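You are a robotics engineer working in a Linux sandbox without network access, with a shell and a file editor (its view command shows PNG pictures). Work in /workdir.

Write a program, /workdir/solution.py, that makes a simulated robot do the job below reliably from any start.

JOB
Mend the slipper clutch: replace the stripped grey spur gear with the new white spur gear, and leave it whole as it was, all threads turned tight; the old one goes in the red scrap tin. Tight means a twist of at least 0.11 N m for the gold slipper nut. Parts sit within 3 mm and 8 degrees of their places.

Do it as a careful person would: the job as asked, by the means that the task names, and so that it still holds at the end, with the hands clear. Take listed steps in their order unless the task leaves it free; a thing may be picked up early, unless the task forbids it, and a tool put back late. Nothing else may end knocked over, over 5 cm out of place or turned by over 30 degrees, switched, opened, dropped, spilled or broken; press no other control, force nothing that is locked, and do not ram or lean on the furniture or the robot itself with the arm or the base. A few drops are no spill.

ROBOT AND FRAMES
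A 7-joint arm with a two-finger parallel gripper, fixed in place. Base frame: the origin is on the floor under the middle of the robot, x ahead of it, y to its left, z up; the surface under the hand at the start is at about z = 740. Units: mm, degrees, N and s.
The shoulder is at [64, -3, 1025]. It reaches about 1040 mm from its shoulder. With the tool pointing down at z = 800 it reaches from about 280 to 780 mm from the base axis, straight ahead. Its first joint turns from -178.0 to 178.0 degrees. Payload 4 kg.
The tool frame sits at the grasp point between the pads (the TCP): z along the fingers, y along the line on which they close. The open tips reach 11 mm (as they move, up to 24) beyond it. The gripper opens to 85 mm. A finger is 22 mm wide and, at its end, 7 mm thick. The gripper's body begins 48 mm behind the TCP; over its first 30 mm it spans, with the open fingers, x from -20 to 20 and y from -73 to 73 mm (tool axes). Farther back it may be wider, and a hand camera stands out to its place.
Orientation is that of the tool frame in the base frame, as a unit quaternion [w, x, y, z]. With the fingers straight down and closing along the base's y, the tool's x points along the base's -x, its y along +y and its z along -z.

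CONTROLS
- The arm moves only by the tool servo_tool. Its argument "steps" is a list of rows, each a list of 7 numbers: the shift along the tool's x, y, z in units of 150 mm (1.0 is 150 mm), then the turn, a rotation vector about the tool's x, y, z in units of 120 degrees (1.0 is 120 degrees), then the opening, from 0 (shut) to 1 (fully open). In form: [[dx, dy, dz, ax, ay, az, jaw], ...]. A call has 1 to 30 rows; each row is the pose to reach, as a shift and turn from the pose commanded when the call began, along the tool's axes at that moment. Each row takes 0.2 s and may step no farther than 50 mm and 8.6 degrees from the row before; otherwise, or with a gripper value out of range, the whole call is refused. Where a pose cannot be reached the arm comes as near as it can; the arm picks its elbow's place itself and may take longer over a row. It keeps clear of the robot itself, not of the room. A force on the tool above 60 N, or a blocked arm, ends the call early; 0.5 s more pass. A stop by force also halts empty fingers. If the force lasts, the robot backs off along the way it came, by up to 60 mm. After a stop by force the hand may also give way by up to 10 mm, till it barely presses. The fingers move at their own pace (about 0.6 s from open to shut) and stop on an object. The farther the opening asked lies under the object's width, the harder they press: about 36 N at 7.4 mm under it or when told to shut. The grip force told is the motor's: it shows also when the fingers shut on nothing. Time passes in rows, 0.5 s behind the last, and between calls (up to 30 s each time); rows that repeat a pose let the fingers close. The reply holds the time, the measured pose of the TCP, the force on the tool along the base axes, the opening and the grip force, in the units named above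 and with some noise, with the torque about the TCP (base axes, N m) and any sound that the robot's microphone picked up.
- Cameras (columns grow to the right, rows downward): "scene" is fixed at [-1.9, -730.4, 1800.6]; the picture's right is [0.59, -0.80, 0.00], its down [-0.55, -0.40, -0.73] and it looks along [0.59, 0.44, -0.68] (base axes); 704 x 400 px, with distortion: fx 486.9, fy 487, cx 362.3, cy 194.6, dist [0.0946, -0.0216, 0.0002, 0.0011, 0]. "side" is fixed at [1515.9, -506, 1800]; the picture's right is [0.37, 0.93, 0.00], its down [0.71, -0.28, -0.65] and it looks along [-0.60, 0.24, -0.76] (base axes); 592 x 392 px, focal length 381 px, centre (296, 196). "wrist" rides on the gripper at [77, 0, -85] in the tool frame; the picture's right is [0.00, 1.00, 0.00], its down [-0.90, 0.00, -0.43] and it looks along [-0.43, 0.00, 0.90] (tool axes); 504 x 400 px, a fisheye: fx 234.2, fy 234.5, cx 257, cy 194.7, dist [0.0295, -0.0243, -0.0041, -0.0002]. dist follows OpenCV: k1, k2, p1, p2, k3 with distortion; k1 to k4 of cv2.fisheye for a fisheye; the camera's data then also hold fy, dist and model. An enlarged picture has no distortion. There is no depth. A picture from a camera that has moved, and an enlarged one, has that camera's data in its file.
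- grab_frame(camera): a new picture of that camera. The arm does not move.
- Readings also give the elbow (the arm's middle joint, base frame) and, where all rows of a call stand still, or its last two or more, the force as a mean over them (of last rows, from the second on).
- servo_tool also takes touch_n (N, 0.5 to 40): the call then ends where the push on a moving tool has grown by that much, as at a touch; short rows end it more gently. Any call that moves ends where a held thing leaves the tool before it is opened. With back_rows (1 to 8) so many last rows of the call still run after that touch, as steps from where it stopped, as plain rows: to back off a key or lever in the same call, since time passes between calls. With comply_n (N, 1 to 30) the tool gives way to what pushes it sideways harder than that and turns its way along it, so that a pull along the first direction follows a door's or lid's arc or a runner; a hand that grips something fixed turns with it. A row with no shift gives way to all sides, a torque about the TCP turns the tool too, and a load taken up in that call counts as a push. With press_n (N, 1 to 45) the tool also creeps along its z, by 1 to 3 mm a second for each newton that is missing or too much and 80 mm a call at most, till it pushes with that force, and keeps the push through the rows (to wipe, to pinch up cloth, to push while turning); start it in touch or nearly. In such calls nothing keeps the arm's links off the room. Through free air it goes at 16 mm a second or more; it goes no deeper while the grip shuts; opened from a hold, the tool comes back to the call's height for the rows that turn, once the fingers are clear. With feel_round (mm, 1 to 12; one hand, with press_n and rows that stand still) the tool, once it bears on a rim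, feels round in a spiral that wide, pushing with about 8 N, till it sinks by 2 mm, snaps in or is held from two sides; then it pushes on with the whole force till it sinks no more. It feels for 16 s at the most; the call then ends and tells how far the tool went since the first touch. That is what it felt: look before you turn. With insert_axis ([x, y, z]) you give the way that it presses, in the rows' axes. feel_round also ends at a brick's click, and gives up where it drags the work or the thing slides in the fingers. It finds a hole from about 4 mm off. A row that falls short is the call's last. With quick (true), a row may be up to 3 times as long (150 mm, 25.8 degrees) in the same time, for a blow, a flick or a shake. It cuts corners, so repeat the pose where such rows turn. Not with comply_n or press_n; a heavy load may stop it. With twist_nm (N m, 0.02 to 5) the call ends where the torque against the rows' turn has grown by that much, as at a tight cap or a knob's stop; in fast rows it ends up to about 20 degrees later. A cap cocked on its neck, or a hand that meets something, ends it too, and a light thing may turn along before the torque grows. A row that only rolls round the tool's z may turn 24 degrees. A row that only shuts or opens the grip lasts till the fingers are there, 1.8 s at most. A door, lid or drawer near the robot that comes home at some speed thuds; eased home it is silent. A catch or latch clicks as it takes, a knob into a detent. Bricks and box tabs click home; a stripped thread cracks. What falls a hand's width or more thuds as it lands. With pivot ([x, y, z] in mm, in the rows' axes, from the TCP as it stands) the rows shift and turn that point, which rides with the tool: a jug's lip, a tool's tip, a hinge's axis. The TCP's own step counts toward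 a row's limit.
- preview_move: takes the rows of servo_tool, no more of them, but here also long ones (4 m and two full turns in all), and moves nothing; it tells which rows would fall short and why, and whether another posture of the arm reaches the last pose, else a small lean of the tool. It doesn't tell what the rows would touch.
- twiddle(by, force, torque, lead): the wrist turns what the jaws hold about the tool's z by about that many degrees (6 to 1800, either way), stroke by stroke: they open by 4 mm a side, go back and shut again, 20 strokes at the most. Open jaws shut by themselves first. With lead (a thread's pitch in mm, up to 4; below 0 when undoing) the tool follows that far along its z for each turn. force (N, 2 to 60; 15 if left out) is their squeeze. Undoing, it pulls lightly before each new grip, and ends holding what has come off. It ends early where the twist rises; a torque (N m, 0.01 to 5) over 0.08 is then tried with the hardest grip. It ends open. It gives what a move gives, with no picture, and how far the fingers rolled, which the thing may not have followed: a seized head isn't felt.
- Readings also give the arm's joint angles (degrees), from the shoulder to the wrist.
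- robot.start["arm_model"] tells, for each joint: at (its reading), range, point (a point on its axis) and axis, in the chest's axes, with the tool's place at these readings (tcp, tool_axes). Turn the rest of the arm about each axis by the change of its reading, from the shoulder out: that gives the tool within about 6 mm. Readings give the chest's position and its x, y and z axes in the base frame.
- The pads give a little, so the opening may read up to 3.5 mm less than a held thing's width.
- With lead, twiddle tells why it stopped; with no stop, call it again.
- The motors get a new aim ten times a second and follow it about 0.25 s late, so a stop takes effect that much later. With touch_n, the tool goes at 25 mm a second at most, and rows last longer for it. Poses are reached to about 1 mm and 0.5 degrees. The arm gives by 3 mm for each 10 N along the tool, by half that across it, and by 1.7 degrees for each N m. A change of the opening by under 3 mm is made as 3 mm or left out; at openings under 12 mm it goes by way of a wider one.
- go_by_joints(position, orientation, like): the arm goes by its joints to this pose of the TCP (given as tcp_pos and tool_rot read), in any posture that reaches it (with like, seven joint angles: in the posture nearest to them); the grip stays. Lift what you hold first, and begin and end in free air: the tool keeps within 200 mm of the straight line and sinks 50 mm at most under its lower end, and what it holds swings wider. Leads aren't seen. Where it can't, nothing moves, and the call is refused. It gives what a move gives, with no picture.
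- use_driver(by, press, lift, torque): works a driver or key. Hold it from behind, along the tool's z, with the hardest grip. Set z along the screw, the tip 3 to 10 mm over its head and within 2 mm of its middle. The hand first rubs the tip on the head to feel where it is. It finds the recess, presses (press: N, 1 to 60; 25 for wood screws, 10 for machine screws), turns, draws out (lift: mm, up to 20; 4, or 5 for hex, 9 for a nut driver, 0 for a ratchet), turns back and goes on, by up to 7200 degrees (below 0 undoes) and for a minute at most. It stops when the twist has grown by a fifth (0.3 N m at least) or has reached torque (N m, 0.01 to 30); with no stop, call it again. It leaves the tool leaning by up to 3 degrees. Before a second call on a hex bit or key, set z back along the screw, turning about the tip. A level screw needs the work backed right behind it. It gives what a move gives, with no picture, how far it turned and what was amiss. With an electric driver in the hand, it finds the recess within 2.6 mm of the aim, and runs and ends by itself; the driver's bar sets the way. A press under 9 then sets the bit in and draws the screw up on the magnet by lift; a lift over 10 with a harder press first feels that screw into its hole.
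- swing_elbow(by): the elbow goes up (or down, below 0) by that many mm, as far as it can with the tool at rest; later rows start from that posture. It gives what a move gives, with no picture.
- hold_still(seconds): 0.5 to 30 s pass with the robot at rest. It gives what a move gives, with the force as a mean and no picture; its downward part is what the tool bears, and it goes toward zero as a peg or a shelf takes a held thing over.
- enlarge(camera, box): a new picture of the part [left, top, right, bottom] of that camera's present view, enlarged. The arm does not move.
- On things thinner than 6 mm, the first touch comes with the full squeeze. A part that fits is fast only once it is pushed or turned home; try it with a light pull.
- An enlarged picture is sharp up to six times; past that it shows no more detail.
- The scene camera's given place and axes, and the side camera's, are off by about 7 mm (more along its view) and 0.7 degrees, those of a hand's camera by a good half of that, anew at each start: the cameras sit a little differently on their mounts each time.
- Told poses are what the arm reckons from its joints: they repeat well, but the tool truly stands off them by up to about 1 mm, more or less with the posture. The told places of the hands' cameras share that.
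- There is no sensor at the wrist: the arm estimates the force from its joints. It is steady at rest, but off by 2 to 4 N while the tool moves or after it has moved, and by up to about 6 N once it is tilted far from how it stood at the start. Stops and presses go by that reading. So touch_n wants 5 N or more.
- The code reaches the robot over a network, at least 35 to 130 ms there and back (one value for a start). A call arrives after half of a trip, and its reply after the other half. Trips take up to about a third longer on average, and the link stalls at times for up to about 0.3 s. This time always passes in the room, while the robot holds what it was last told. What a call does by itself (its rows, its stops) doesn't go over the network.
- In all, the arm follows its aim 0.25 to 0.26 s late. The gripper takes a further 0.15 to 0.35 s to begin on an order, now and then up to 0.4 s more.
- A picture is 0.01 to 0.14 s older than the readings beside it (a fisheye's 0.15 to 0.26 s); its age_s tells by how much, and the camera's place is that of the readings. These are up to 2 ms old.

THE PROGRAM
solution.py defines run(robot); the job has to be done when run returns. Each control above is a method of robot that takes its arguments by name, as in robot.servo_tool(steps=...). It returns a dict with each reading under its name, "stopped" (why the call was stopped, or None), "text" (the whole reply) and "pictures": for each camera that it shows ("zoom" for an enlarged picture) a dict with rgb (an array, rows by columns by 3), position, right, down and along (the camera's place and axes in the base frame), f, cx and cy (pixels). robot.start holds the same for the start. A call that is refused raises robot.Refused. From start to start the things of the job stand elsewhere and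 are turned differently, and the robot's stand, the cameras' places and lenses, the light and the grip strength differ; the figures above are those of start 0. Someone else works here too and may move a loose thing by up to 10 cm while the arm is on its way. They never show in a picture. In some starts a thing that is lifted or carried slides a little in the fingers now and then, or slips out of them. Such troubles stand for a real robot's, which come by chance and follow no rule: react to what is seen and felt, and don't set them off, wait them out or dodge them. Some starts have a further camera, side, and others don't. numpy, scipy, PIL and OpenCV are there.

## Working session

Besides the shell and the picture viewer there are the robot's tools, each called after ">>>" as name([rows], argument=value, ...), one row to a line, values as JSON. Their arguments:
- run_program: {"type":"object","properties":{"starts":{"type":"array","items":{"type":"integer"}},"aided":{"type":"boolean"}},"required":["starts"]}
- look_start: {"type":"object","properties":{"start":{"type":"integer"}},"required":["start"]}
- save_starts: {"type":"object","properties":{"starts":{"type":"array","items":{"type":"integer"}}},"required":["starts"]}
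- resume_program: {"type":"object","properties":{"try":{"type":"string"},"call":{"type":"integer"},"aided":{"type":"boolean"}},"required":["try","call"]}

Start 0 reads:
time: 0.0
tcp_pos: [326.6, 323.4, 1037.4]
tool_rot: [-0.001, 0.001, 1.0, -0.001]
wrist_force: [0.0, 0.0, 0.0]
moment: [0.0, 0.0, 0.0]
finger_gap: 85.1
gripper_force: 0.1
joint angles: [50.1, 16.0, -0.4, 89.1, 0.1, 75.0, 129.5]
elbow: [139.0, 86.0, 1429.1]
chest position: [-0.1, 0.0, 1024.6]
chest axes: [[1.0, 0.0, 0.0], [0.0, 1.0, 0.0], [0.0, 0.0, 1.0]]
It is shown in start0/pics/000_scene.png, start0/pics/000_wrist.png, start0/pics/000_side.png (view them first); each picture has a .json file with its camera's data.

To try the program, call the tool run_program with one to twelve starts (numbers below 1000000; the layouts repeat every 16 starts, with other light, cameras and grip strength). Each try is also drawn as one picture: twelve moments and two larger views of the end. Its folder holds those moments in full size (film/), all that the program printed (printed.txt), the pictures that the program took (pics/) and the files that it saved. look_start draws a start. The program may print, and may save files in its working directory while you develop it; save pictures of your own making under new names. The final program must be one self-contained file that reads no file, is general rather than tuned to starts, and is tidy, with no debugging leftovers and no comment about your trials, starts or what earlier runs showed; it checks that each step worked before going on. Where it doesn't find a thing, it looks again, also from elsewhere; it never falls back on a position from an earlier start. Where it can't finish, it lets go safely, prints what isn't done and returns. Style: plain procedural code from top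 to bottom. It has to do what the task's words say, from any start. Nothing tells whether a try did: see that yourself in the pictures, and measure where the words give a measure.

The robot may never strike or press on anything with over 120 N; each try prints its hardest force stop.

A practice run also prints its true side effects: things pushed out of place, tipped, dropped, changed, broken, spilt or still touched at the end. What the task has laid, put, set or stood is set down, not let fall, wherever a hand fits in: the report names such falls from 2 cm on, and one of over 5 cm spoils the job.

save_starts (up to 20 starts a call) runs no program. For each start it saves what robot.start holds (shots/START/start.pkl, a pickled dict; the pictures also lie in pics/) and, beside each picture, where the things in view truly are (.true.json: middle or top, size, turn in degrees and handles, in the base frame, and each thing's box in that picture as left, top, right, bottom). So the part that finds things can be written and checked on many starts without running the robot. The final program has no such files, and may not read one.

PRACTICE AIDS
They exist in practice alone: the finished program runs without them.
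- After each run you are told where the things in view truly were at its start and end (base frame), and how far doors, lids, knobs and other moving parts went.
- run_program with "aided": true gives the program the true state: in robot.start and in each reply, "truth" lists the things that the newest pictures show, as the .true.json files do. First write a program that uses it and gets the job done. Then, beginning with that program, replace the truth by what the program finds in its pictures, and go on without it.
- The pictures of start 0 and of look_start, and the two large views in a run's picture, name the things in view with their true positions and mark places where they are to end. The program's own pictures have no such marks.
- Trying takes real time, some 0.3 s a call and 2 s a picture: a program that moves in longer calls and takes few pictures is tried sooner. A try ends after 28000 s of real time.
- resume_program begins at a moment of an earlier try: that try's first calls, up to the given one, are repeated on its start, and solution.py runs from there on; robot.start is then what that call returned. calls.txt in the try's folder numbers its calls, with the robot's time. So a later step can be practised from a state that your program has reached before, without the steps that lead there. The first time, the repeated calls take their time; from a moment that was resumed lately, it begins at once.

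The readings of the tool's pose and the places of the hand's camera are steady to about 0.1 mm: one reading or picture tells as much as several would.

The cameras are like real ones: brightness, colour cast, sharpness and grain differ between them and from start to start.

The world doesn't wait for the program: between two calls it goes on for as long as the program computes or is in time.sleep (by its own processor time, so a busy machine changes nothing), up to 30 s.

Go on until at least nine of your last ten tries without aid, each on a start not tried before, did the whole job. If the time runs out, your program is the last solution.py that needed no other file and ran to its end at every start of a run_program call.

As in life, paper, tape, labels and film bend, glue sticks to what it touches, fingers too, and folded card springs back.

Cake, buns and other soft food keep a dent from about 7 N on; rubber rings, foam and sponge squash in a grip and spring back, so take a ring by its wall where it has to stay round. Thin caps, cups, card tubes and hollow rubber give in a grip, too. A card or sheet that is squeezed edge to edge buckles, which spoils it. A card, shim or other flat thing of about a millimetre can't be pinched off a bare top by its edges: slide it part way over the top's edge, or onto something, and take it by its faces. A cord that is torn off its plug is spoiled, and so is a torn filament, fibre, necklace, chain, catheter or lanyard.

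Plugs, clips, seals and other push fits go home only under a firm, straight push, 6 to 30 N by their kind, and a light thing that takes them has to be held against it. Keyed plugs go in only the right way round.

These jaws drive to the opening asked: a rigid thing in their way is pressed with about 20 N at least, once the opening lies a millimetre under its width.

```bash
cd /workdir; ls -laR . | head -50; cat start0/pics/*.json; nproc; python3 -V
```

```text
.:
total 16
drwxr-xr-x  4 agent agent 4096 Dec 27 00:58 .
drwxr-xr-x 22 root  root  4096 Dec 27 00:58 ..
drwxr-xr-x  2 agent agent 4096 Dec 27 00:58 pics
drwxr-xr-x  3 agent agent 4096 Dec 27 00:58 start0

./pics:
total 8
drwxr-xr-x 2 agent agent 4096 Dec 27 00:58 .
drwxr-xr-x 4 agent agent 4096 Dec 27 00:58 ..

./start0:
total 12
drwxr-xr-x 3 agent agent 4096 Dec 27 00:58 .
drwxr-xr-x 4 agent agent 4096 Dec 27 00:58 ..
drwxr-xr-x 2 agent agent 4096 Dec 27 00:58 pics

./start0/pics:
total 1100
drwxr-xr-x 2 agent agent   4096 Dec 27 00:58 .
drwxr-xr-x 3 agent agent   4096 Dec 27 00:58 ..
-rw-r--r-- 1 agent agent    274 Jan  1  1970 000_scene.json
-rw-r--r-- 1 agent agent 417244 Jan  1  1970 000_scene.png
-rw-r--r-- 1 agent agent    197 Jan  1  1970 000_side.json
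-rw-r--r-- 1 agent agent 406665 Jan  1  1970 000_side.png
-rw-r--r-- 1 agent agent    272 Jan  1  1970 000_wrist.json
-rw-r--r-- 1 agent agent 275543 Jan  1  1970 000_wrist.png
{"position": [-1.9, -730.4, 1800.6], "right": [0.5934, -0.8049, 0.0], "down": [-0.5463, -0.4027, -0.7345], "along": [0.5912, 0.4358, -0.6786], "f": 486.9, "cx": 362.3, "cy": 194.6, "fy": 487.0, "dist": [0.0946, -0.0216, 0.0002, 0.0011, 0], "model": "radial", "age_s": 0.084}{"position": [1515.9, -506.0, 1800.0], "right": [0.3668, 0.9303, 0.0], "down": [0.7099, -0.2799, -0.6463], "along": [-0.6012, 0.2371, -0.7631], "f": 381.3, "cx": 296.0, "cy": 196.0, "age_s": 0.089}{"position": [249.8, 323.6, 1122.1], "right": [0.002, 1.0, -0.0007], "down": [0.9034, -0.0015, 0.4287], "along": [0.4287, -0.0014, -0.9034], "f": 234.2, "cx": 257.0, "cy": 194.7, "fy": 234.5, "dist": [0.0295, -0.0243, -0.0041, -0.0002], "model": "fisheye", "age_s": 0.261}2
Python 3.13.15
```

View /workdir/start0/pics/000_scene.png

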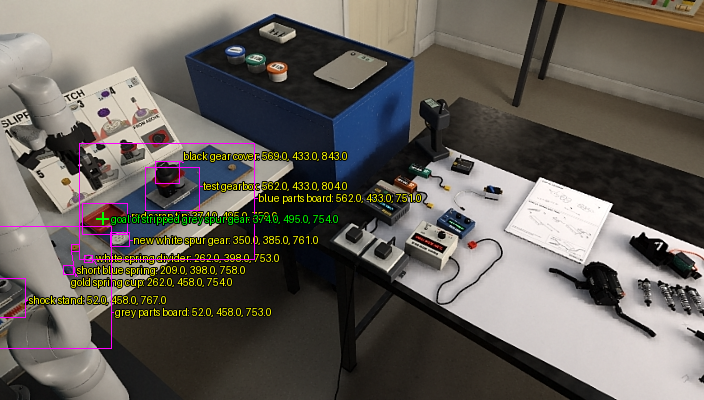

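View /workdir/start0/pics/000_wrist.png

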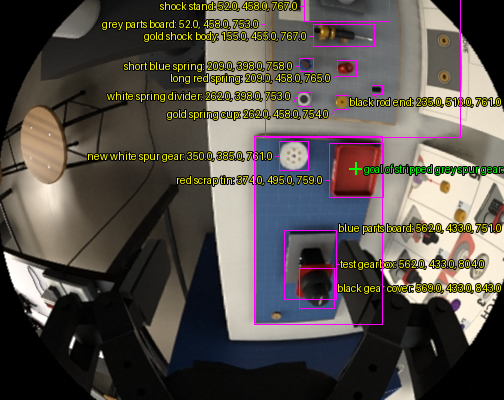

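View /workdir/start0/pics/000_side.png

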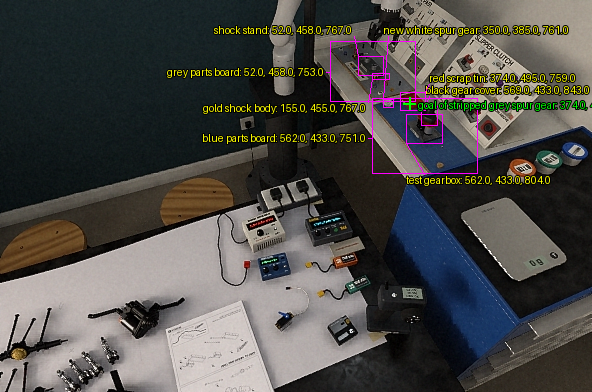

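>>> save_starts(starts=[0,1,2,3,4,5,6,7,8,9,10,11,12,13,14,15])

```text
shots/0: start.pkl, pics/000_scene.true.json, pics/000_wrist.true.json, pics/000_side.true.json
shots/1: start.pkl, pics/000_scene.true.json, pics/000_wrist.true.json, pics/000_side.true.json
shots/2: start.pkl, pics/000_scene.true.json, pics/000_wrist.true.json, pics/000_side.true.json
shots/3: start.pkl, pics/000_scene.true.json, pics/000_wrist.true.json, pics/000_side.true.json
shots/4: start.pkl, pics/000_scene.true.json, pics/000_wrist.true.json, pics/000_side.true.json
shots/5: start.pkl, pics/000_scene.true.json, pics/000_wrist.true.json, pics/000_side.true.json
shots/6: start.pkl, pics/000_scene.true.json, pics/000_wrist.true.json, pics/000_side.true.json
shots/7: start.pkl, pics/000_scene.true.json, pics/000_wrist.true.json, pics/000_side.true.json
shots/8: start.pkl, pics/000_scene.true.json, pics/000_wrist.true.json, pics/000_side.true.json
shots/9: start.pkl, pics/000_scene.true.json, pics/000_wrist.true.json, pics/000_side.true.json
shots/10: start.pkl, pics/000_scene.true.json, pics/000_wrist.true.json, pics/000_side.true.json
shots/11: start.pkl, pics/000_scene.true.json, pics/000_wrist.true.json, pics/000_side.true.json
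shots/12: start.pkl, pics/000_scene.true.json, pics/000_wrist.true.json, pics/000_side.true.json
shots/13: start.pkl, pics/000_scene.true.json, pics/000_wrist.true.json, pics/000_side.true.json
shots/14: start.pkl, pics/000_scene.true.json, pics/000_wrist.true.json, pics/000_side.true.json
shots/15: start.pkl, pics/000_scene.true.json, pics/000_wrist.true.json, pics/000_side.true.json
```

```bash
cd /workdir; ls -R shots | head -40; cat shots/0/pics/*wrist.true.json; echo; cat shots/0/pics/*scene.true.json
```

```text
shots:
0
1
10
11
12
13
14
15
2
3
4
5
6
7
8
9

shots/0:
pics
start.pkl

shots/0/pics:
000_scene.json
000_scene.png
000_scene.true.json
000_side.json
000_side.png
000_side.true.json
000_wrist.json
000_wrist.png
000_wrist.true.json

shots/1:
pics
start.pkl

shots/1/pics:
000_scene.json
000_scene.png
{"time_s": 0.0, "things": [{"name": "new white spur gear", "centre": [350.0, 385.0, 761.0], "size": [45.0, 45.0, 6.0], "yaw": 0.0, "tilt": 0, "foot_top_z": [758.0, 764.0], "box": [279, 141, 308, 170]}, {"name": "black gear cover", "centre": [569.0, 433.0, 843.0], "size": [68.0, 54.0, 50.0], "yaw": 0.0, "tilt": 0, "foot_top_z": [818.0, 868.0], "box": [299, 268, 334, 308]}, {"name": "red scrap tin", "top": [374.0, 495.0, 754.0], "size": [80.0, 70.0], "yaw": 0.0}, {"name": "white spring divider", "centre": [262.0, 398.0, 753.0], "size": [20.0, 20.0, 7.0], "yaw": 0.0, "tilt": 0, "foot_top_z": [750.0, 757.0], "box": [297, 92, 311, 106]}, {"name": "short blue spring", "centre": [209.0, 398.0, 758.0], "size": [17.0, 17.0, 16.0], "yaw": 0.0, "tilt": 0, "foot_top_z": [750.0, 766.0], "box": [299, 58, 313, 71]}, {"name": "gold spring cup", "centre": [262.0, 458.0, 754.0], "size": [20.0, 20.0, 9.0], "yaw": 0.0, "tilt": 0, "foot_top_z": [750.0, 759.0], "box": [335, 95, 349, 109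]}, {"name": "long red spring", "centre": [209.0, 458.0, 765.0], "size": [18.0, 18.0, 30.0], "yaw": 0.0, "tilt": 0, "foot_top_z": [750.0, 780.0], "box": [337, 60, 356, 76]}, {"name": "red scrap tin", "centre": [374.0, 495.0, 759.0], "size": [90.0, 80.0, 18.0], "yaw": 0.0, "tilt": 0, "foot_top_z": [750.0, 768.0], "box": [329, 143, 383, 197]}, {"name": "gold shock body", "centre": [155.0, 455.0, 767.0], "size": [20.0, 20.0, 93.0], "yaw": 0.0, "tilt": 90, "foot_top_z": [756.0, 778.0], "box": [313, 24, 374, 46]}, {"name": "black rod end", "centre": [235.0, 516.0, 761.0], "size": [10.0, 9.0, 22.0], "yaw": 0.0, "tilt": 0, "foot_top_z": [750.0, 772.0], "box": [371, 85, 382, 94]}, {"name": "test gearbox", "centre": [562.0, 433.0, 804.0], "size": [130.0, 90.0, 109.0], "yaw": 0.0, "tilt": 0, "foot_top_z": [750.0, 859.0], "box": [284, 230, 336, 299]}, {"name": "blue parts board", "centre": [562.0, 433.0, 751.0], "size": [480.0, 220.0, 22.0], "yaw": 0.0, "tilt": 0, "foot_top_z": [740.0, 762.0], "box": [254, 136, 382, 324]}, {"name": "shock stand", "centre": [52.0, 458.0, 767.0], "size": [116.0, 72.0, 35.0], "yaw": 0.0, "tilt": 0, "foot_top_z": [750.0, 785.0], "box": [304, -55, 389, 21]}, {"name": "grey parts board", "centre": [52.0, 458.0, 753.0], "size": [480.0, 220.0, 26.0], "yaw": 0.0, "tilt": 0, "foot_top_z": [740.0, 766.0], "box": [265, -68, 460, 137]}]}
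{"time_s": 0.0, "things": [{"name": "new white spur gear", "centre": [350.0, 385.0, 761.0], "size": [45.0, 45.0, 6.0], "yaw": 0.0, "tilt": 0, "foot_top_z": [758.0, 764.0], "box": [110, 232, 129, 246]}, {"name": "black gear cover", "centre": [569.0, 433.0, 843.0], "size": [68.0, 54.0, 50.0], "yaw": 0.0, "tilt": 0, "foot_top_z": [818.0, 868.0], "box": [155, 161, 179, 183]}, {"name": "red scrap tin", "top": [374.0, 495.0, 754.0], "size": [80.0, 70.0], "yaw": 0.0}, {"name": "white spring divider", "centre": [262.0, 398.0, 753.0], "size": [20.0, 20.0, 7.0], "yaw": 0.0, "tilt": 0, "foot_top_z": [750.0, 757.0], "box": [84, 255, 92, 262]}, {"name": "short blue spring", "centre": [209.0, 398.0, 758.0], "size": [17.0, 17.0, 16.0], "yaw": 0.0, "tilt": 0, "foot_top_z": [750.0, 766.0], "box": [63, 265, 73, 274]}, {"name": "gold spring cup", "centre": [262.0, 458.0, 754.0], "size": [20.0, 20.0, 9.0], "yaw": 0.0, "tilt": 0, "foot_top_z": [750.0, 759.0], "box": [71, 244, 79, 251]}, {"name": "long red spring", "centre": [209.0, 458.0, 765.0], "size": [18.0, 18.0, 30.0], "yaw": 0.0, "tilt": 0, "foot_top_z": [750.0, 780.0]}, {"name": "red scrap tin", "centre": [374.0, 495.0, 759.0], "size": [90.0, 80.0, 18.0], "yaw": 0.0, "tilt": 0, "foot_top_z": [750.0, 768.0], "box": [82, 203, 127, 234]}, {"name": "gold shock body", "centre": [155.0, 455.0, 767.0], "size": [20.0, 20.0, 93.0], "yaw": 0.0, "tilt": 90, "foot_top_z": [756.0, 778.0]}, {"name": "black rod end", "centre": [235.0, 516.0, 761.0], "size": [10.0, 9.0, 22.0], "yaw": 0.0, "tilt": 0, "foot_top_z": [750.0, 772.0]}, {"name": "test gearbox", "centre": [562.0, 433.0, 804.0], "size": [130.0, 90.0, 109.0], "yaw": 0.0, "tilt": 0, "foot_top_z": [750.0, 859.0], "box": [145, 167, 199, 210]}, {"name": "blue parts board", "centre": [562.0, 433.0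, 751.0], "size": [480.0, 220.0, 22.0], "yaw": 0.0, "tilt": 0, "foot_top_z": [740.0, 762.0], "box": [79, 143, 254, 259]}, {"name": "shock stand", "centre": [52.0, 458.0, 767.0], "size": [116.0, 72.0, 35.0], "yaw": 0.0, "tilt": 0, "foot_top_z": [750.0, 785.0], "box": [-14, 278, 25, 317]}, {"name": "grey parts board", "centre": [52.0, 458.0, 753.0], "size": [480.0, 220.0, 26.0], "yaw": 0.0, "tilt": 0, "foot_top_z": [740.0, 766.0], "box": [-15, 226, 111, 348]}]}
```

```bash
cd /workdir; cat > ls_starts.py <<'E'
import pickle, json, numpy as np, cv2
ims=[];ims2=[]
for s in range(16):
    st=pickle.load(open(f'shots/{s}/start.pkl','rb'))
    if s==0:
        for k,v in st.items():
            if k!='pictures': print(k,v)
        print({k:v for k,v in st['pictures']['wrist'].items() if k!='rgb'})
    th={}
    for c in ['wrist','scene','side']:
        try:
            for t in json.load(open(f'shots/{s}/pics/000_{c}.true.json'))['things']:
                if 'centre' in t: th[t['name']]=t
        except Exception as e: pass
    print(s,st['tcp_pos'],st['tool_rot'],list(st['pictures']), st['pictures']['wrist']['rgb'].shape)
    for n in ['new white spur gear','black gear cover','red scrap tin','test gearbox','blue parts board','grey parts board']:
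        if n in th: print('    ',n,th[n]['centre'],th[n]['size'],th[n]['yaw'])
    print('    others',[n for n in th if n not in ['new white spur gear','black gear cover','red scrap tin','test gearbox','blue parts board','grey parts board']])
    ims.append(cv2.resize(st['pictures']['wrist']['rgb'],(504,400)))
    ims2.append(cv2.resize(st['pictures']['scene']['rgb'],(528,300)))
cv2.imwrite('m_wrist.png',np.vstack([np.hstack(ims[i*4:i*4+4]) for i in range(4)])[:,:,::-1])
cv2.imwrite('m_scene.png',np.vstack([np.hstack(ims2[i*4:i*4+4]) for i in range(4)])[:,:,::-1])
E
python3 ls_starts.py
```

```text
stopped None
text time: 0.0
tcp_pos: [326.6, 323.4, 1037.4]
tool_rot: [-0.001, 0.001, 1.0, -0.001]
wrist_force: [0.0, 0.0, 0.0]
moment: [0.0, 0.0, 0.0]
finger_gap: 85.1
gripper_force: 0.1
joint angles: [50.1, 16.0, -0.4, 89.1, 0.1, 75.0, 129.5]
elbow: [139.0, 86.0, 1429.1]
chest position: [-0.1, 0.0, 1024.6]
chest axes: [[1.0, 0.0, 0.0], [0.0, 1.0, 0.0], [0.0, 0.0, 1.0]]
time 0.0
tcp_pos [326.6, 323.4, 1037.4]
tool_rot [-0.001, 0.001, 1.0, -0.001]
wrist_force [0.0, 0.0, 0.0]
moment [0.0, 0.0, 0.0]
finger_gap 85.1
gripper_force 0.1
joint angles [50.1, 16.0, -0.4, 89.1, 0.1, 75.0, 129.5]
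elbow [139.0, 86.0, 1429.1]
chest position [-0.1, 0.0, 1024.6]
chest axes [[1.0, 0.0, 0.0], [0.0, 1.0, 0.0], [0.0, 0.0, 1.0]]
arm_model {'at': [50.06, 16.04, -0.35, 89.12, 0.11, 74.97, 129.47], 'range': [[-175.0, 175.0], [-126.0, 126.0], [-175.0, 175.0], [2.0, 145.0], [-175.0, 175.0], [-117.0, 117.0], [-175.0, 175.0]], 'point': [[60.0, 0.0, -128.4], [64.1, -3.5, 0.0], [106.3, 37.0, 202.2], [138.7, 85.7, 404.4], [262.0, 244.8, 349.9], [327.0, 323.7, 322.2], [326.6, 323.5, 154.7]], 'axis': [[0.0, 0.0, 1.0], [-0.7667, 0.6419, 0.0], [-0.1774, -0.2119, -0.9611], [-0.7705, 0.6374, 0.0017], [-0.6149, -0.744, 0.2615], [-0.7708, 0.637, -0.0002], [0.0013, 0.0018, 1.0]], 'slides': [False, False, False, False, False, False, False], 'tcp': [326.5, 323.3, 12.7], 'tool_axes': [[-1.0, 0.0019, 0.0013], [0.0019, 1.0, -0.0018], [-0.0013, -0.0018, -1.0]]}
{'position': array([ 249.8,  323.6, 1122.1]), 'right': array([ 2.e-03,  1.e+00, -7.e-04]), 'down': array([ 0.9034, -0.0015,  0.4287]), 'along': array([ 0.4287, -0.0014, -0.9034]), 'f': 234.2, 'cx': 257.0, 'cy': 194.7, 'fy': 234.5, 'dist': array([ 0.0295, -0.0243, -0.0041, -0.0002]), 'model': 'fisheye', 'age_s': 0.261}
0 [326.6, 323.4, 1037.4] [-0.001, 0.001, 1.0, -0.001] ['scene', 'wrist', 'side'] (400, 504, 3)
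     new white spur gear [350.0, 385.0, 761.0] [45.0, 45.0, 6.0] 0.0
     black gear cover [569.0, 433.0, 843.0] [68.0, 54.0, 50.0] 0.0
     red scrap tin [374.0, 495.0, 759.0] [90.0, 80.0, 18.0] 0.0
     test gearbox [562.0, 433.0, 804.0] [130.0, 90.0, 109.0] 0.0
     blue parts board [562.0, 433.0, 751.0] [480.0, 220.0, 22.0] 0.0
     grey parts board [52.0, 458.0, 753.0] [480.0, 220.0, 26.0] 0.0
    others ['white spring divider', 'short blue spring', 'gold spring cup', 'long red spring', 'gold shock body', 'black rod end', 'shock stand']
1 [459.6, -17.2, 1045.5] [0.0, 0.002, 1.0, 0.001] ['scene', 'wrist', 'side'] (400, 504, 3)
     new white spur gear [555.0, 60.0, 761.0] [45.0, 45.0, 6.0] -45.0
     black gear cover [744.0, -61.0, 843.0] [68.0, 54.0, 50.0] -45.0
     red scrap tin [588.0, -66.0, 758.0] [90.0, 80.0, 18.0] 49.0
     test gearbox [739.0, -56.0, 804.0] [130.0, 90.0, 109.0] -45.0
     blue parts board [739.0, -56.0, 751.0] [480.0, 220.0, 22.0] -45.0
    others ['white spring divider', 'short blue spring', 'gold spring cup', 'long red spring', 'gold shock body', 'black rod end', 'shock stand']
2 [312.5, -336.8, 1100.3] [0.001, 0.001, 1.0, 0.001] ['scene', 'wrist', 'side'] (400, 504, 3)
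     new white spur gear [555.0, 60.0, 761.0] [45.0, 45.0, 6.0] -45.0
     black gear cover [744.0, -61.0, 843.0] [68.0, 54.0, 50.0] -45.0
    others []
3 [69.4, -416.1, 1028.7] [0.0, 0.0, 1.0, 0.0] ['scene', 'wrist', 'side'] (400, 504, 3)
     new white spur gear [385.0, -350.0, 761.0] [45.0, 45.0, 6.0] -90.0
     black gear cover [433.0, -569.0, 843.0] [68.0, 54.0, 50.0] -90.0
    others []
4 [541.0, 11.2, 1020.6] [0.001, 0.001, 1.0, 0.001] ['scene', 'wrist', 'side'] (400, 504, 3)
     new white spur gear [520.0, 95.0, 761.0] [45.0, 45.0, 6.0] -45.0
     black gear cover [708.0, -25.0, 843.0] [68.0, 54.0, 50.0] -45.0
     red scrap tin [637.0, 105.0, 759.0] [90.0, 80.0, 18.0] 112.0
     test gearbox [704.0, -21.0, 804.0] [130.0, 90.0, 109.0] -45.0
     blue parts board [704.0, -21.0, 751.0] [480.0, 220.0, 22.0] -45.0
    others ['white spring divider', 'gold spring cup', 'short blue spring', 'long red spring', 'black rod end', 'gold shock body', 'slipper clutch leaflet']
5 [484.5, -243.9, 1042.0] [0.0, 0.001, 1.0, 0.001] ['scene', 'wrist', 'side'] (400, 504, 3)
     new white spur gear [335.0, -250.0, 761.0] [45.0, 45.0, 6.0] -90.0
     black gear cover [383.0, -469.0, 843.0] [68.0, 54.0, 50.0] -90.0
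     red scrap tin [445.0, -274.0, 759.0] [90.0, 80.0, 18.0] -90.0
     test gearbox [383.0, -462.0, 804.0] [130.0, 90.0, 109.0] -90.0
     blue parts board [383.0, -462.0, 751.0] [480.0, 220.0, 22.0] -90.0
     grey parts board [408.0, 48.0, 753.0] [480.0, 220.0, 26.0] -90.0
    others ['gold spring cup', 'long red spring', 'white spring divider', 'short blue spring', 'gold shock body', 'shock pair leaflet', 'slipper clutch leaflet', 'shock stand']
6 [210.6, -311.5, 1119.5] [0.0, 0.0, 1.0, 0.0] ['scene', 'wrist', 'side'] (400, 504, 3)
     new white spur gear [385.0, -350.0, 761.0] [45.0, 45.0, 6.0] -90.0
     black gear cover [433.0, -569.0, 843.0] [68.0, 54.0, 50.0] -90.0
    others ['gold spring cup', 'long red spring', 'gold shock body']
7 [383.6, -253.7, 1126.9] [0.0, 0.0, 1.0, 0.0] ['scene', 'wrist', 'side'] (400, 504, 3)
     new white spur gear [484.0, 131.0, 761.0] [45.0, 45.0, 6.0] -45.0
     black gear cover [673.0, 10.0, 843.0] [68.0, 54.0, 50.0] -45.0
    others []
8 [472.8, 83.1, 1018.9] [0.001, 0.0, 1.0, 0.001] ['scene', 'wrist', 'side'] (400, 504, 3)
     new white spur gear [520.0, 95.0, 761.0] [45.0, 45.0, 6.0] -45.0
     black gear cover [708.0, -25.0, 843.0] [68.0, 54.0, 50.0] -45.0
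     red scrap tin [633.0, 114.0, 759.0] [90.0, 80.0, 18.0] -128.0
     test gearbox [704.0, -21.0, 804.0] [130.0, 90.0, 109.0] -45.0
     blue parts board [704.0, -21.0, 751.0] [480.0, 220.0, 22.0] -45.0
     grey parts board [361.0, 358.0, 753.0] [480.0, 220.0, 26.0] -45.0
    others ['white spring divider', 'short blue spring', 'gold spring cup', 'long red spring', 'gold shock body', 'black rod end', 'shock stand']
9 [204.3, -315.6, 1117.1] [0.0, 0.0, 1.0, 0.0] ['scene', 'wrist', 'side'] (400, 504, 3)
     new white spur gear [335.0, -250.0, 761.0] [45.0, 45.0, 6.0] -90.0
     black gear cover [383.0, -469.0, 843.0] [68.0, 54.0, 50.0] -90.0
     red scrap tin [429.0, -309.0, 759.0] [90.0, 80.0, 18.0] -21.0
     test gearbox [383.0, -462.0, 804.0] [130.0, 90.0, 109.0] -90.0
     blue parts board [383.0, -462.0, 751.0] [480.0, 220.0, 22.0] -90.0
    others ['white spring divider', 'gold spring cup']
10 [391.0, 241.1, 1113.7] [-0.001, -0.001, 1.0, 0.0] ['scene', 'wrist', 'side'] (400, 504, 3)
     new white spur gear [555.0, 60.0, 761.0] [45.0, 45.0, 6.0] -45.0
     black gear cover [744.0, -61.0, 843.0] [68.0, 54.0, 50.0] -45.0
     grey parts board [396.0, 322.0, 753.0] [480.0, 220.0, 26.0] -45.0
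    others ['gold shock body', 'shock stand', 'long red spring', 'short blue spring', 'white spring divider', 'gold spring cup', 'shock pair leaflet']
11 [495.0, -114.6, 1021.6] [0.0, -0.001, 1.0, 0.0] ['scene', 'wrist', 'side'] (400, 504, 3)
     new white spur gear [385.0, -350.0, 761.0] [45.0, 45.0, 6.0] -90.0
     black gear cover [433.0, -569.0, 843.0] [68.0, 54.0, 50.0] -90.0
     grey parts board [458.0, -52.0, 753.0] [480.0, 220.0, 26.0] -90.0
    others ['gold shock body', 'shock stand', 'long red spring', 'black rod end', 'short blue spring', 'shock pair leaflet', 'gold spring cup', 'white spring divider']
12 [449.8, 207.6, 1051.7] [0.0, 0.001, 1.0, 0.0] ['scene', 'wrist', 'side'] (400, 504, 3)
     new white spur gear [520.0, 166.0, 761.0] [45.0, 45.0, 6.0] -45.0
     black gear cover [708.0, 45.0, 843.0] [68.0, 54.0, 50.0] -45.0
     red scrap tin [615.0, 227.0, 759.0] [90.0, 80.0, 18.0] -45.0
     test gearbox [704.0, 50.0, 804.0] [130.0, 90.0, 109.0] -45.0
     blue parts board [704.0, 50.0, 751.0] [480.0, 220.0, 22.0] -45.0
     grey parts board [361.0, 428.0, 753.0] [480.0, 220.0, 26.0] -45.0
    others ['white spring divider', 'short blue spring', 'long red spring', 'gold spring cup', 'gold shock body', 'shock stand']
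13 [401.3, 195.5, 1025.8] [0.0, 0.001, 1.0, 0.0] ['scene', 'wrist', 'side'] (400, 504, 3)
     new white spur gear [520.0, 166.0, 761.0] [45.0, 45.0, 6.0] -45.0
     black gear cover [708.0, 45.0, 843.0] [68.0, 54.0, 50.0] -45.0
     red scrap tin [646.0, 204.0, 759.0] [90.0, 80.0, 18.0] -57.0
     test gearbox [704.0, 50.0, 804.0] [130.0, 90.0, 109.0] -45.0
     blue parts board [704.0, 50.0, 751.0] [480.0, 220.0, 22.0] -45.0
     grey parts board [361.0, 428.0, 753.0] [480.0, 220.0, 26.0] -45.0
    others ['short blue spring', 'white spring divider', 'long red spring', 'gold shock body', 'gold spring cup', 'black rod end', 'shock stand']
14 [196.7, -415.5, 1046.4] [0.001, 0.0, 1.0, 0.0] ['scene', 'wrist', 'side'] (400, 504, 3)
     new white spur gear [385.0, -200.0, 761.0] [45.0, 45.0, 6.0] -90.0
     black gear cover [433.0, -419.0, 843.0] [68.0, 54.0, 50.0] -90.0
     red scrap tin [480.0, -271.0, 759.0] [90.0, 80.0, 18.0] 135.0
     test gearbox [433.0, -412.0, 804.0] [130.0, 90.0, 109.0] -90.0
     blue parts board [433.0, -412.0, 751.0] [480.0, 220.0, 22.0] -90.0
    others []
15 [153.5, -451.8, 1045.4] [0.0, 0.0, 1.0, 0.0] ['scene', 'wrist', 'side'] (400, 504, 3)
     new white spur gear [335.0, -250.0, 761.0] [45.0, 45.0, 6.0] -90.0
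     black gear cover [383.0, -469.0, 843.0] [68.0, 54.0, 50.0] -90.0
     red scrap tin [445.0, -274.0, 759.0] [90.0, 80.0, 18.0] -90.0
     test gearbox [383.0, -462.0, 804.0] [130.0, 90.0, 109.0] -90.0
     blue parts board [383.0, -462.0, 751.0] [480.0, 220.0, 22.0] -90.0
    others []
```

View /workdir/m_wrist.png

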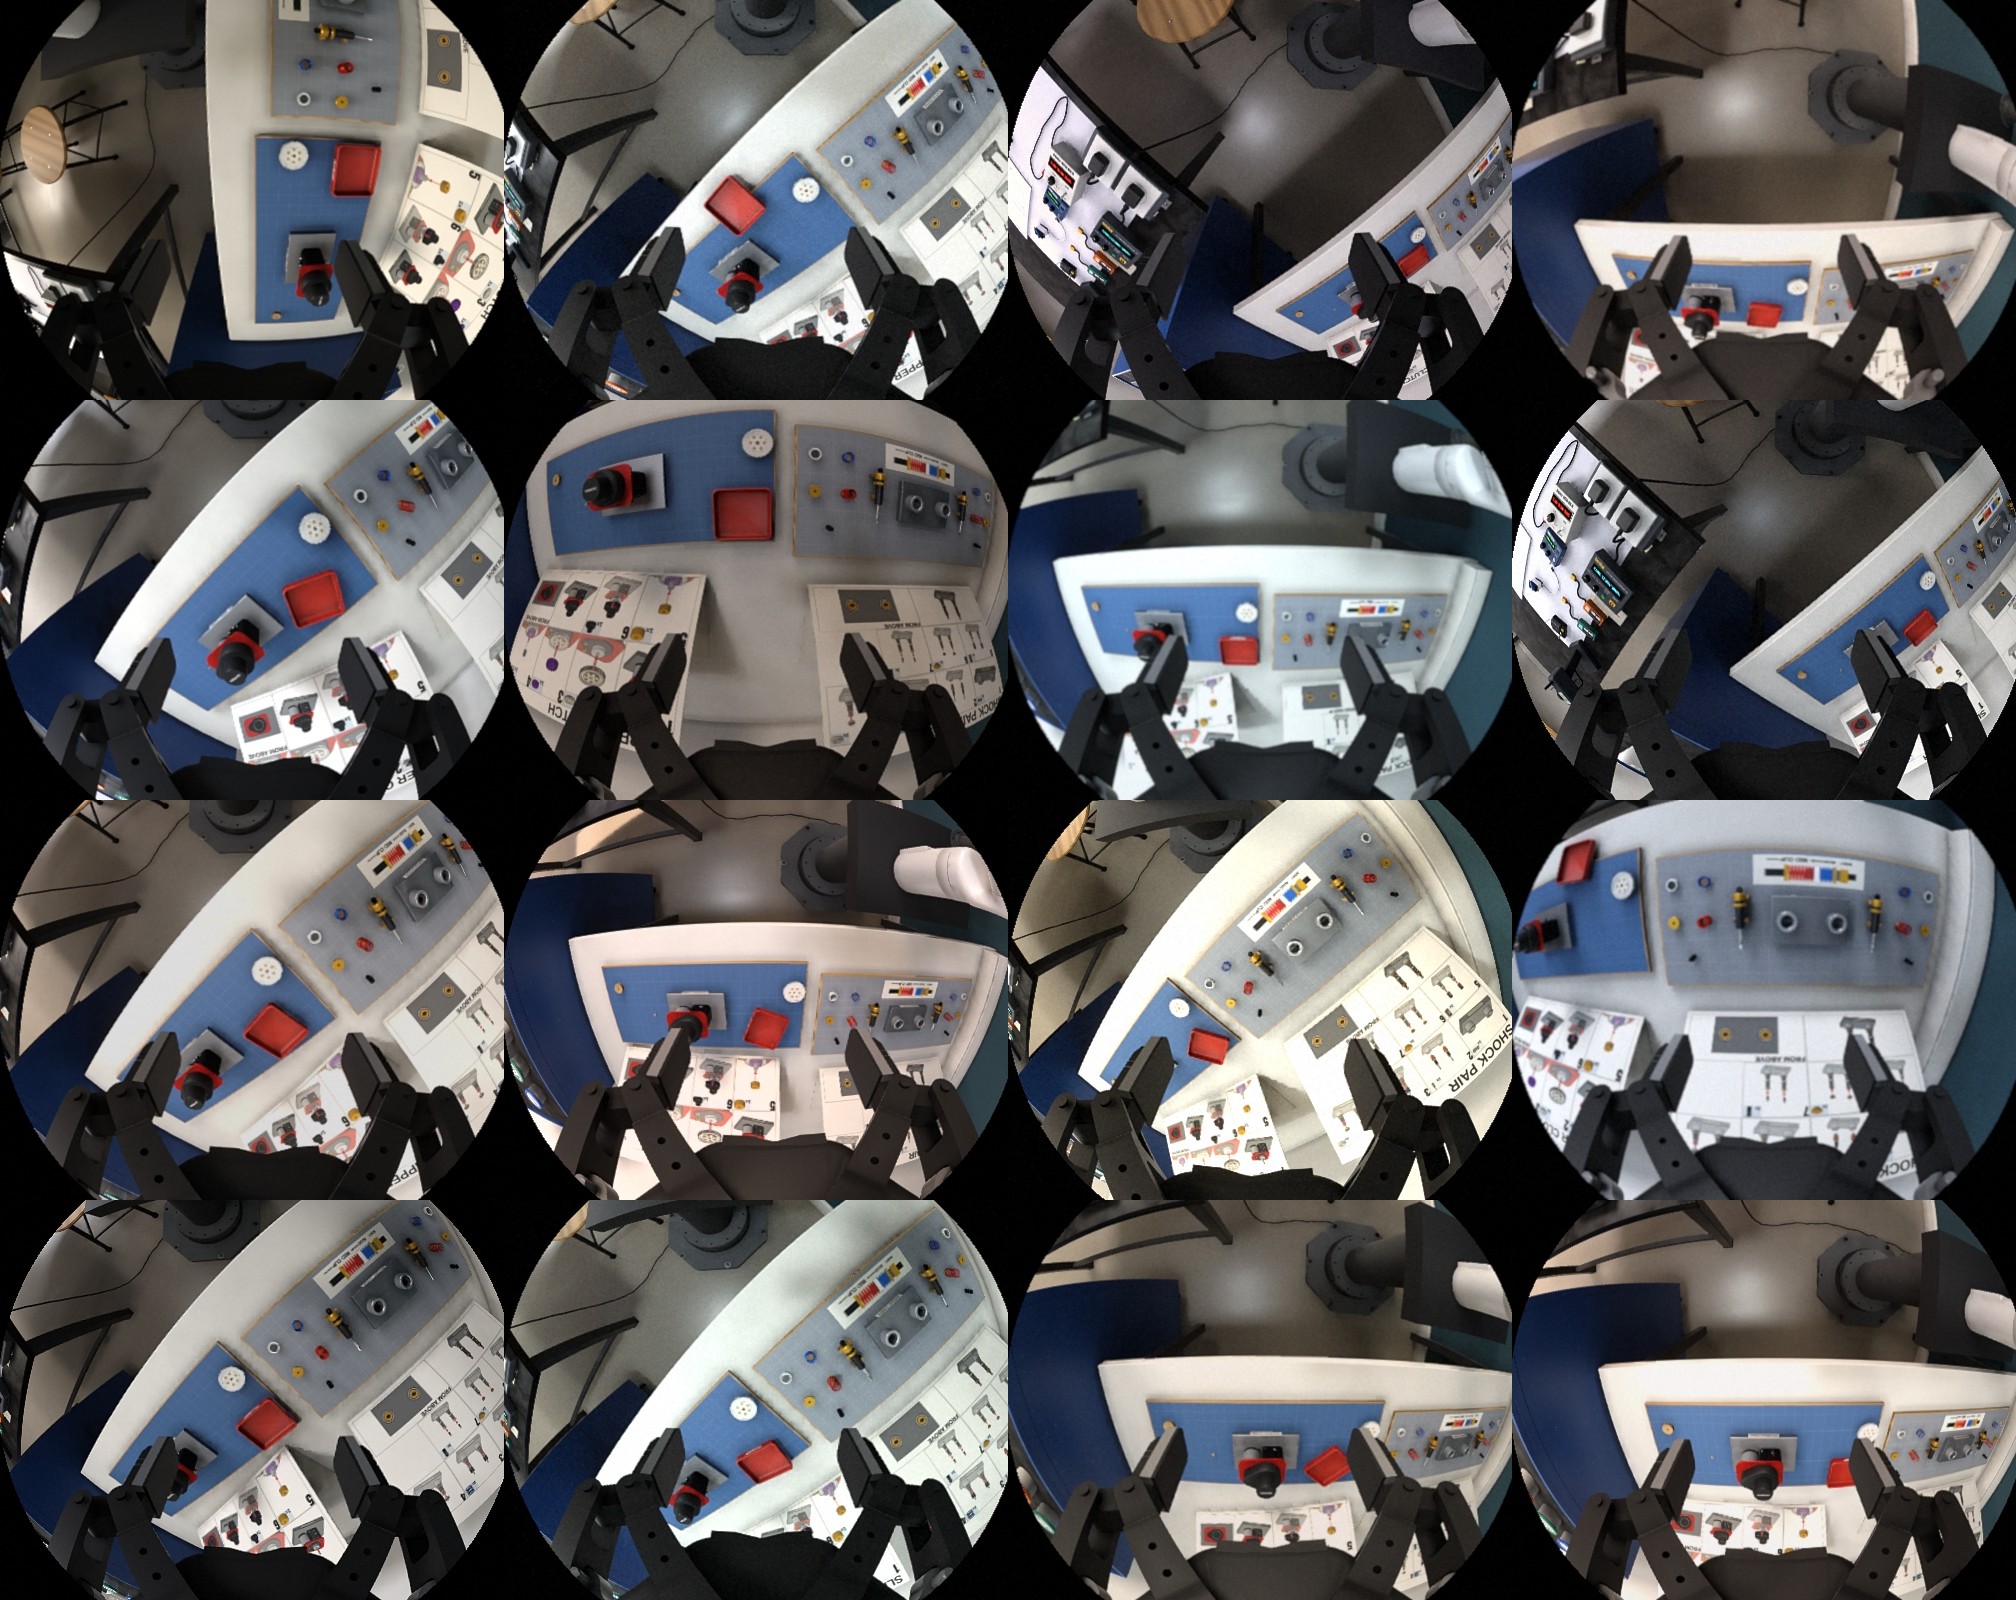

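```bash
cd /workdir; mkdir -p dev; cat > dev/base.py <<'E'
import numpy as np, cv2, pickle
from scipy.spatial.transform import Rotation as Rot

S = {}
def quat_R(q): return Rot.from_quat([q[1], q[2], q[3], q[0]]).as_matrix()
def R_quat(R):
    q = Rot.from_matrix(R).as_quat(); return [q[3], q[0], q[1], q[2]]
def down(yaw):
    return Rot.from_euler('z', yaw, degrees=True).as_matrix() @ np.diag([-1., 1., -1.])
def init(robot):
    S['robot'] = robot; S['r'] = robot.start
    S['p'] = np.array(robot.start['tcp_pos'], float); S['R'] = quat_R(robot.start['tool_rot'])
    S['jaw'] = min(1, robot.start['finger_gap'] / 85)
def sync(r=None):
    r = r or S['r']; S['r'] = r
    S['p'] = np.array(r['tcp_pos'], float); S['R'] = quat_R(r['tool_rot'])
def brief(r):
    return ' '.join(f"{k}={r[k]}" for k in ['time','tcp_pos','wrist_force','moment','finger_gap','gripper_force','stopped'])
def move(p=None, R=None, jaw=None, step=40., astep=8., hold=0, **kw):
    p = S['p'] if p is None else np.array(p, float)
    R = S['R'] if R is None else R
    jaw = S['jaw'] if jaw is None else jaw
    while True:
        d = S['R'].T @ (p - S['p']); a = Rot.from_matrix(S['R'].T @ R).as_rotvec(degrees=True)
        n = max(1, int(np.ceil(max(np.linalg.norm(d) / step, np.linalg.norm(a) / astep))))
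        m = min(n, 30 - hold)
        rows = [[*(d * (i + 1) / n / 150), *(a * (i + 1) / n / 120), jaw] for i in range(m)]
        rows += [rows[-1]] * hold
        r = S['robot'].servo_tool(steps=[[float(v) for v in x] for x in rows], **kw)
        S['r'] = r; S['jaw'] = jaw
        if r['stopped']:
            sync(r); print('STOP', r['stopped']); return r
        S['p'] = S['p'] + S['R'] @ d * m / n
        S['R'] = S['R'] @ Rot.from_rotvec(a * m / n, degrees=True).as_matrix()
        if m == n: return r
CAM_P = np.array([77., 0, -85]); 
def look_pose(target, dist, yaw, pitch):
    """camera looks at target from dist; pitch = tool tilt about its y"""
    R = down(yaw) @ Rot.from_euler('y', pitch, degrees=True).as_matrix()
    along = R @ np.array([-0.4287, 0, 0.9034])
    return np.array(target) - along * dist - R @ CAM_P, R
def save(name, pic):
    cv2.imwrite(name + '.png', pic['rgb'][:, :, ::-1]); pickle.dump(pic, open(name + '.pkl', 'wb'))
E
cat > dev/e1.py <<'E'
def run(robot):
    init(robot)
    print(robot.start.get('truth'))
    move([562, 380, 1050], down(90), step=30)
    r = robot.grab_frame(camera='wrist'); print(r['text'], r.keys()); save('a0', r['pictures']['wrist'])
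    move([562, 470, 1080], down(90) @ Rot.from_euler('y', -25, degrees=True).as_matrix(), step=30)
    r = robot.grab_frame(camera='wrist'); print(r['text']); save('a1', r['pictures']['wrist']); print(r.get('truth'))
    r = robot.enlarge(camera='wrist', box=[100,50,400,290]); save('a2', r['pictures']['zoom'])
    print(r['text'], {k: v for k, v in r['pictures']['zoom'].items() if k != 'rgb'}, r['pictures']['zoom']['rgb'].shape)
    r = robot.enlarge(camera='scene', box=[0,60,190,220]); save('a3', r['pictures']['zoom'])
    r = robot.enlarge(camera='side', box=[430,20,530,140]); save('a4', r['pictures']['zoom'])
E
cat dev/base.py dev/e1.py > solution.py
```

```text
(no output)
```

>>> run_program(starts=[0], aided=true)

```text
start 0: the program ran to its end; ended at 6 s after 7 calls; force stops 0; side effects: none; picture: runs/002_start0/film.png
truly, at the start (base frame, mm): new white spur gear middle [350.0, 385.0, 761.0], turned 0.0 degrees; black gear cover middle [569.0, 433.0, 843.0], turned 0.0 degrees; red scrap tin top [374.0, 495.0, 754.0], turned 0.0 degrees; white spring divider middle [262.0, 398.0, 753.0], turned 0.0 degrees; short blue spring middle [209.0, 398.0, 758.0], turned 0.0 degrees; gold spring cup middle [262.0, 458.0, 754.0], turned 0.0 degrees; long red spring middle [209.0, 458.0, 765.0], turned 0.0 degrees; red scrap tin middle [374.0, 495.0, 759.0], turned 0.0 degrees; gold shock body middle [155.0, 455.0, 767.0], turned 0.0 degrees; black rod end middle [235.0, 516.0, 761.0], turned 0.0 degrees; test gearbox middle [562.0, 433.0, 804.0], turned 0.0 degrees; blue parts board middle [562.0, 433.0, 751.0], turned 0.0 degrees; shock stand middle [52.0, 458.0, 767.0], turned 0.0 degrees; grey parts board middle [52.0, 458.0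, 753.0], turned 0.0 degrees
truly, at the end (base frame, mm): new white spur gear middle [350.0, 385.0, 761.0], turned 0.0 degrees; black gear cover middle [569.0, 433.0, 843.0], turned 0.0 degrees; red scrap tin top [374.0, 495.0, 754.0], turned 0.0 degrees; test gearbox middle [562.0, 433.0, 804.0], turned 0.0 degrees; blue parts board middle [562.0, 433.0, 751.0], turned 0.0 degrees; slipper clutch leaflet middle [533.0, 715.0, 873.0], turned -3.0 degrees; red scrap tin middle [374.0, 495.0, 759.0], turned 0.0 degrees; gold spring cup middle [262.0, 458.0, 754.0], turned 0.0 degrees; white spring divider middle [262.0, 398.0, 753.0], turned 0.0 degrees; black rod end middle [235.0, 516.0, 761.0], turned 0.0 degrees
oot_top_z': [756.0, 778.0]}, {'name': 'black rod end', 'centre': [235.0, 516.0, 761.0], 'size': [10.0, 9.0, 22.0], 'yaw': 0.0, 'tilt': 0, 'foot_top_z': [750.0, 772.0]}, {'name': 'test gearbox', 'centre': [562.0, 433.0, 804.0], 'size': [130.0, 90.0, 109.0], 'yaw': 0.0, 'tilt': 0, 'foot_top_z': [750.0, 859.0]}, {'name': 'blue parts board', 'centre': [562.0, 433.0, 751.0], 'size': [480.0, 220.0, 22.0], 'yaw': 0.0, 'tilt': 0, 'foot_top_z': [740.0, 762.0]}, {'name': 'shock stand', 'centre': [52.0, 458.0, 767.0], 'size': [116.0, 72.0, 35.0], 'yaw': 0.0, 'tilt': 0, 'foot_top_z': [750.0, 785.0]}, {'name': 'grey parts board', 'centre': [52.0, 458.0, 753.0], 'size': [480.0, 220.0, 26.0], 'yaw': 0.0, 'tilt': 0, 'foot_top_z': [740.0, 766.0]}]
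taken dict_keys(['stopped', 'text', 'taken', 'truth', 'pictures'])
taken
[{'name': 'new white spur gear', 'centre': [350.0, 385.0, 761.0], 'size': [45.0, 45.0, 6.0], 'yaw': 0.0, 'tilt': 0, 'foot_top_z': [758.0, 764.0]}, {'name': 'black gear cover', 'centre': [569.0, 433.0, 843.0], 'size': [68.0, 54.0, 50.0], 'yaw': 0.0, 'tilt': 0, 'foot_top_z': [818.0, 868.0]}, {'name': 'red scrap tin', 'top': [374.0, 495.0, 754.0], 'size': [80.0, 70.0], 'yaw': 0.0}, {'name': 'test gearbox', 'centre': [562.0, 433.0, 804.0], 'size': [130.0, 90.0, 109.0], 'yaw': 0.0, 'tilt': 0, 'foot_top_z': [750.0, 859.0]}, {'name': 'blue parts board', 'centre': [562.0, 433.0, 751.0], 'size': [480.0, 220.0, 22.0], 'yaw': 0.0, 'tilt': 0, 'foot_top_z': [740.0, 762.0]}, {'name': 'slipper clutch leaflet', 'centre': [533.0, 715.0, 873.0], 'size': [420.0, 193.0, 265.0], 'yaw': -3.0, 'tilt': 0, 'foot_top_z': [740.0, 1005.0]}, {'name': 'red scrap tin', 'centre': [374.0, 495.0, 759.0], 'size': [90.0, 80.0, 18.0], 'yaw': 0.0, 'tilt': 0, 'foot_top_z': [750.0, 768.0]}, {'name': 'gold spring cup', 'centre': [262.0, 458.0, 754.0], 'size': [20.0, 20.0, 9.0], 'yaw': 0.0, 'tilt': 0, 'foot_top_z': [750.0, 759.0]}, {'name': 'white spring divider', 'centre': [262.0, 398.0, 753.0], 'size': [20.0, 20.0, 7.0], 'yaw': 0.0, 'tilt': 0, 'foot_top_z': [750.0, 757.0]}, {'name': 'black rod end', 'centre': [235.0, 516.0, 761.0], 'size': [10.0, 9.0, 22.0], 'yaw': 0.0, 'tilt': 0, 'foot_top_z': [750.0, 772.0]}]
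1.22 times; it has an f, cx and cy of its own {'position': array([ 499.8,  351.9, 1121.9]), 'right': array([-0.9291,  0.3697,  0.0024]), 'down': array([0.2367, 0.5898, 0.7722]), 'along': array([ 0.2841,  0.718 , -0.6355]), 'f': 286.3, 'cx': 268.8, 'cy': 302.5, 'age_s': 0.237} (504, 504, 3)
```

```bash
cd /workdir; ls runs/002_start0 runs/002_start0/*/; cat runs/002_start0/calls.txt; cd runs/002_start0; python3 -c "
import cv2,numpy as np
for n in ['a0','a1','a2','a3','a4']:
    i=cv2.imread(n+'.png'); print(i.shape); cv2.imwrite('/workdir/'+n+'.png',cv2.resize(i,None,fx=2,fy=2,interpolation=cv2.INTER_CUBIC))"
```

```text
runs/002_start0:
a0.pkl
a0.png
a1.pkl
a1.png
a2.pkl
a2.png
a3.pkl
a3.png
a4.pkl
a4.png
calls.txt
film
film.png
pics
printed.txt
solution.py

runs/002_start0/film/:
00_0s.png
01_0s.png
02_0s.png
03_5s.png
04_5s.png
05_5s.png
06_5s.png
07_5s.png
08_5s.png
09_6s.png
10_6s.png
11_6s.png

runs/002_start0/pics/:
000_scene.json
000_scene.png
000_side.json
000_side.png
000_wrist.json
000_wrist.png
002_wrist.json
002_wrist.png
005_wrist.json
005_wrist.png
006_zoom.json
006_zoom.png
007_zoom.json
007_zoom.png
008_zoom.json
008_zoom.png
1 3.6 s servo_tool
2 3.7 s grab_frame
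3 5.2 s servo_tool
4 5.3 s grab_frame
5 5.3 s enlarge
6 5.4 s enlarge
7 5.5 s enlarge
(400, 504, 3)
(400, 504, 3)
(504, 504, 3)
(397, 704, 3)
(392, 592, 3)
```

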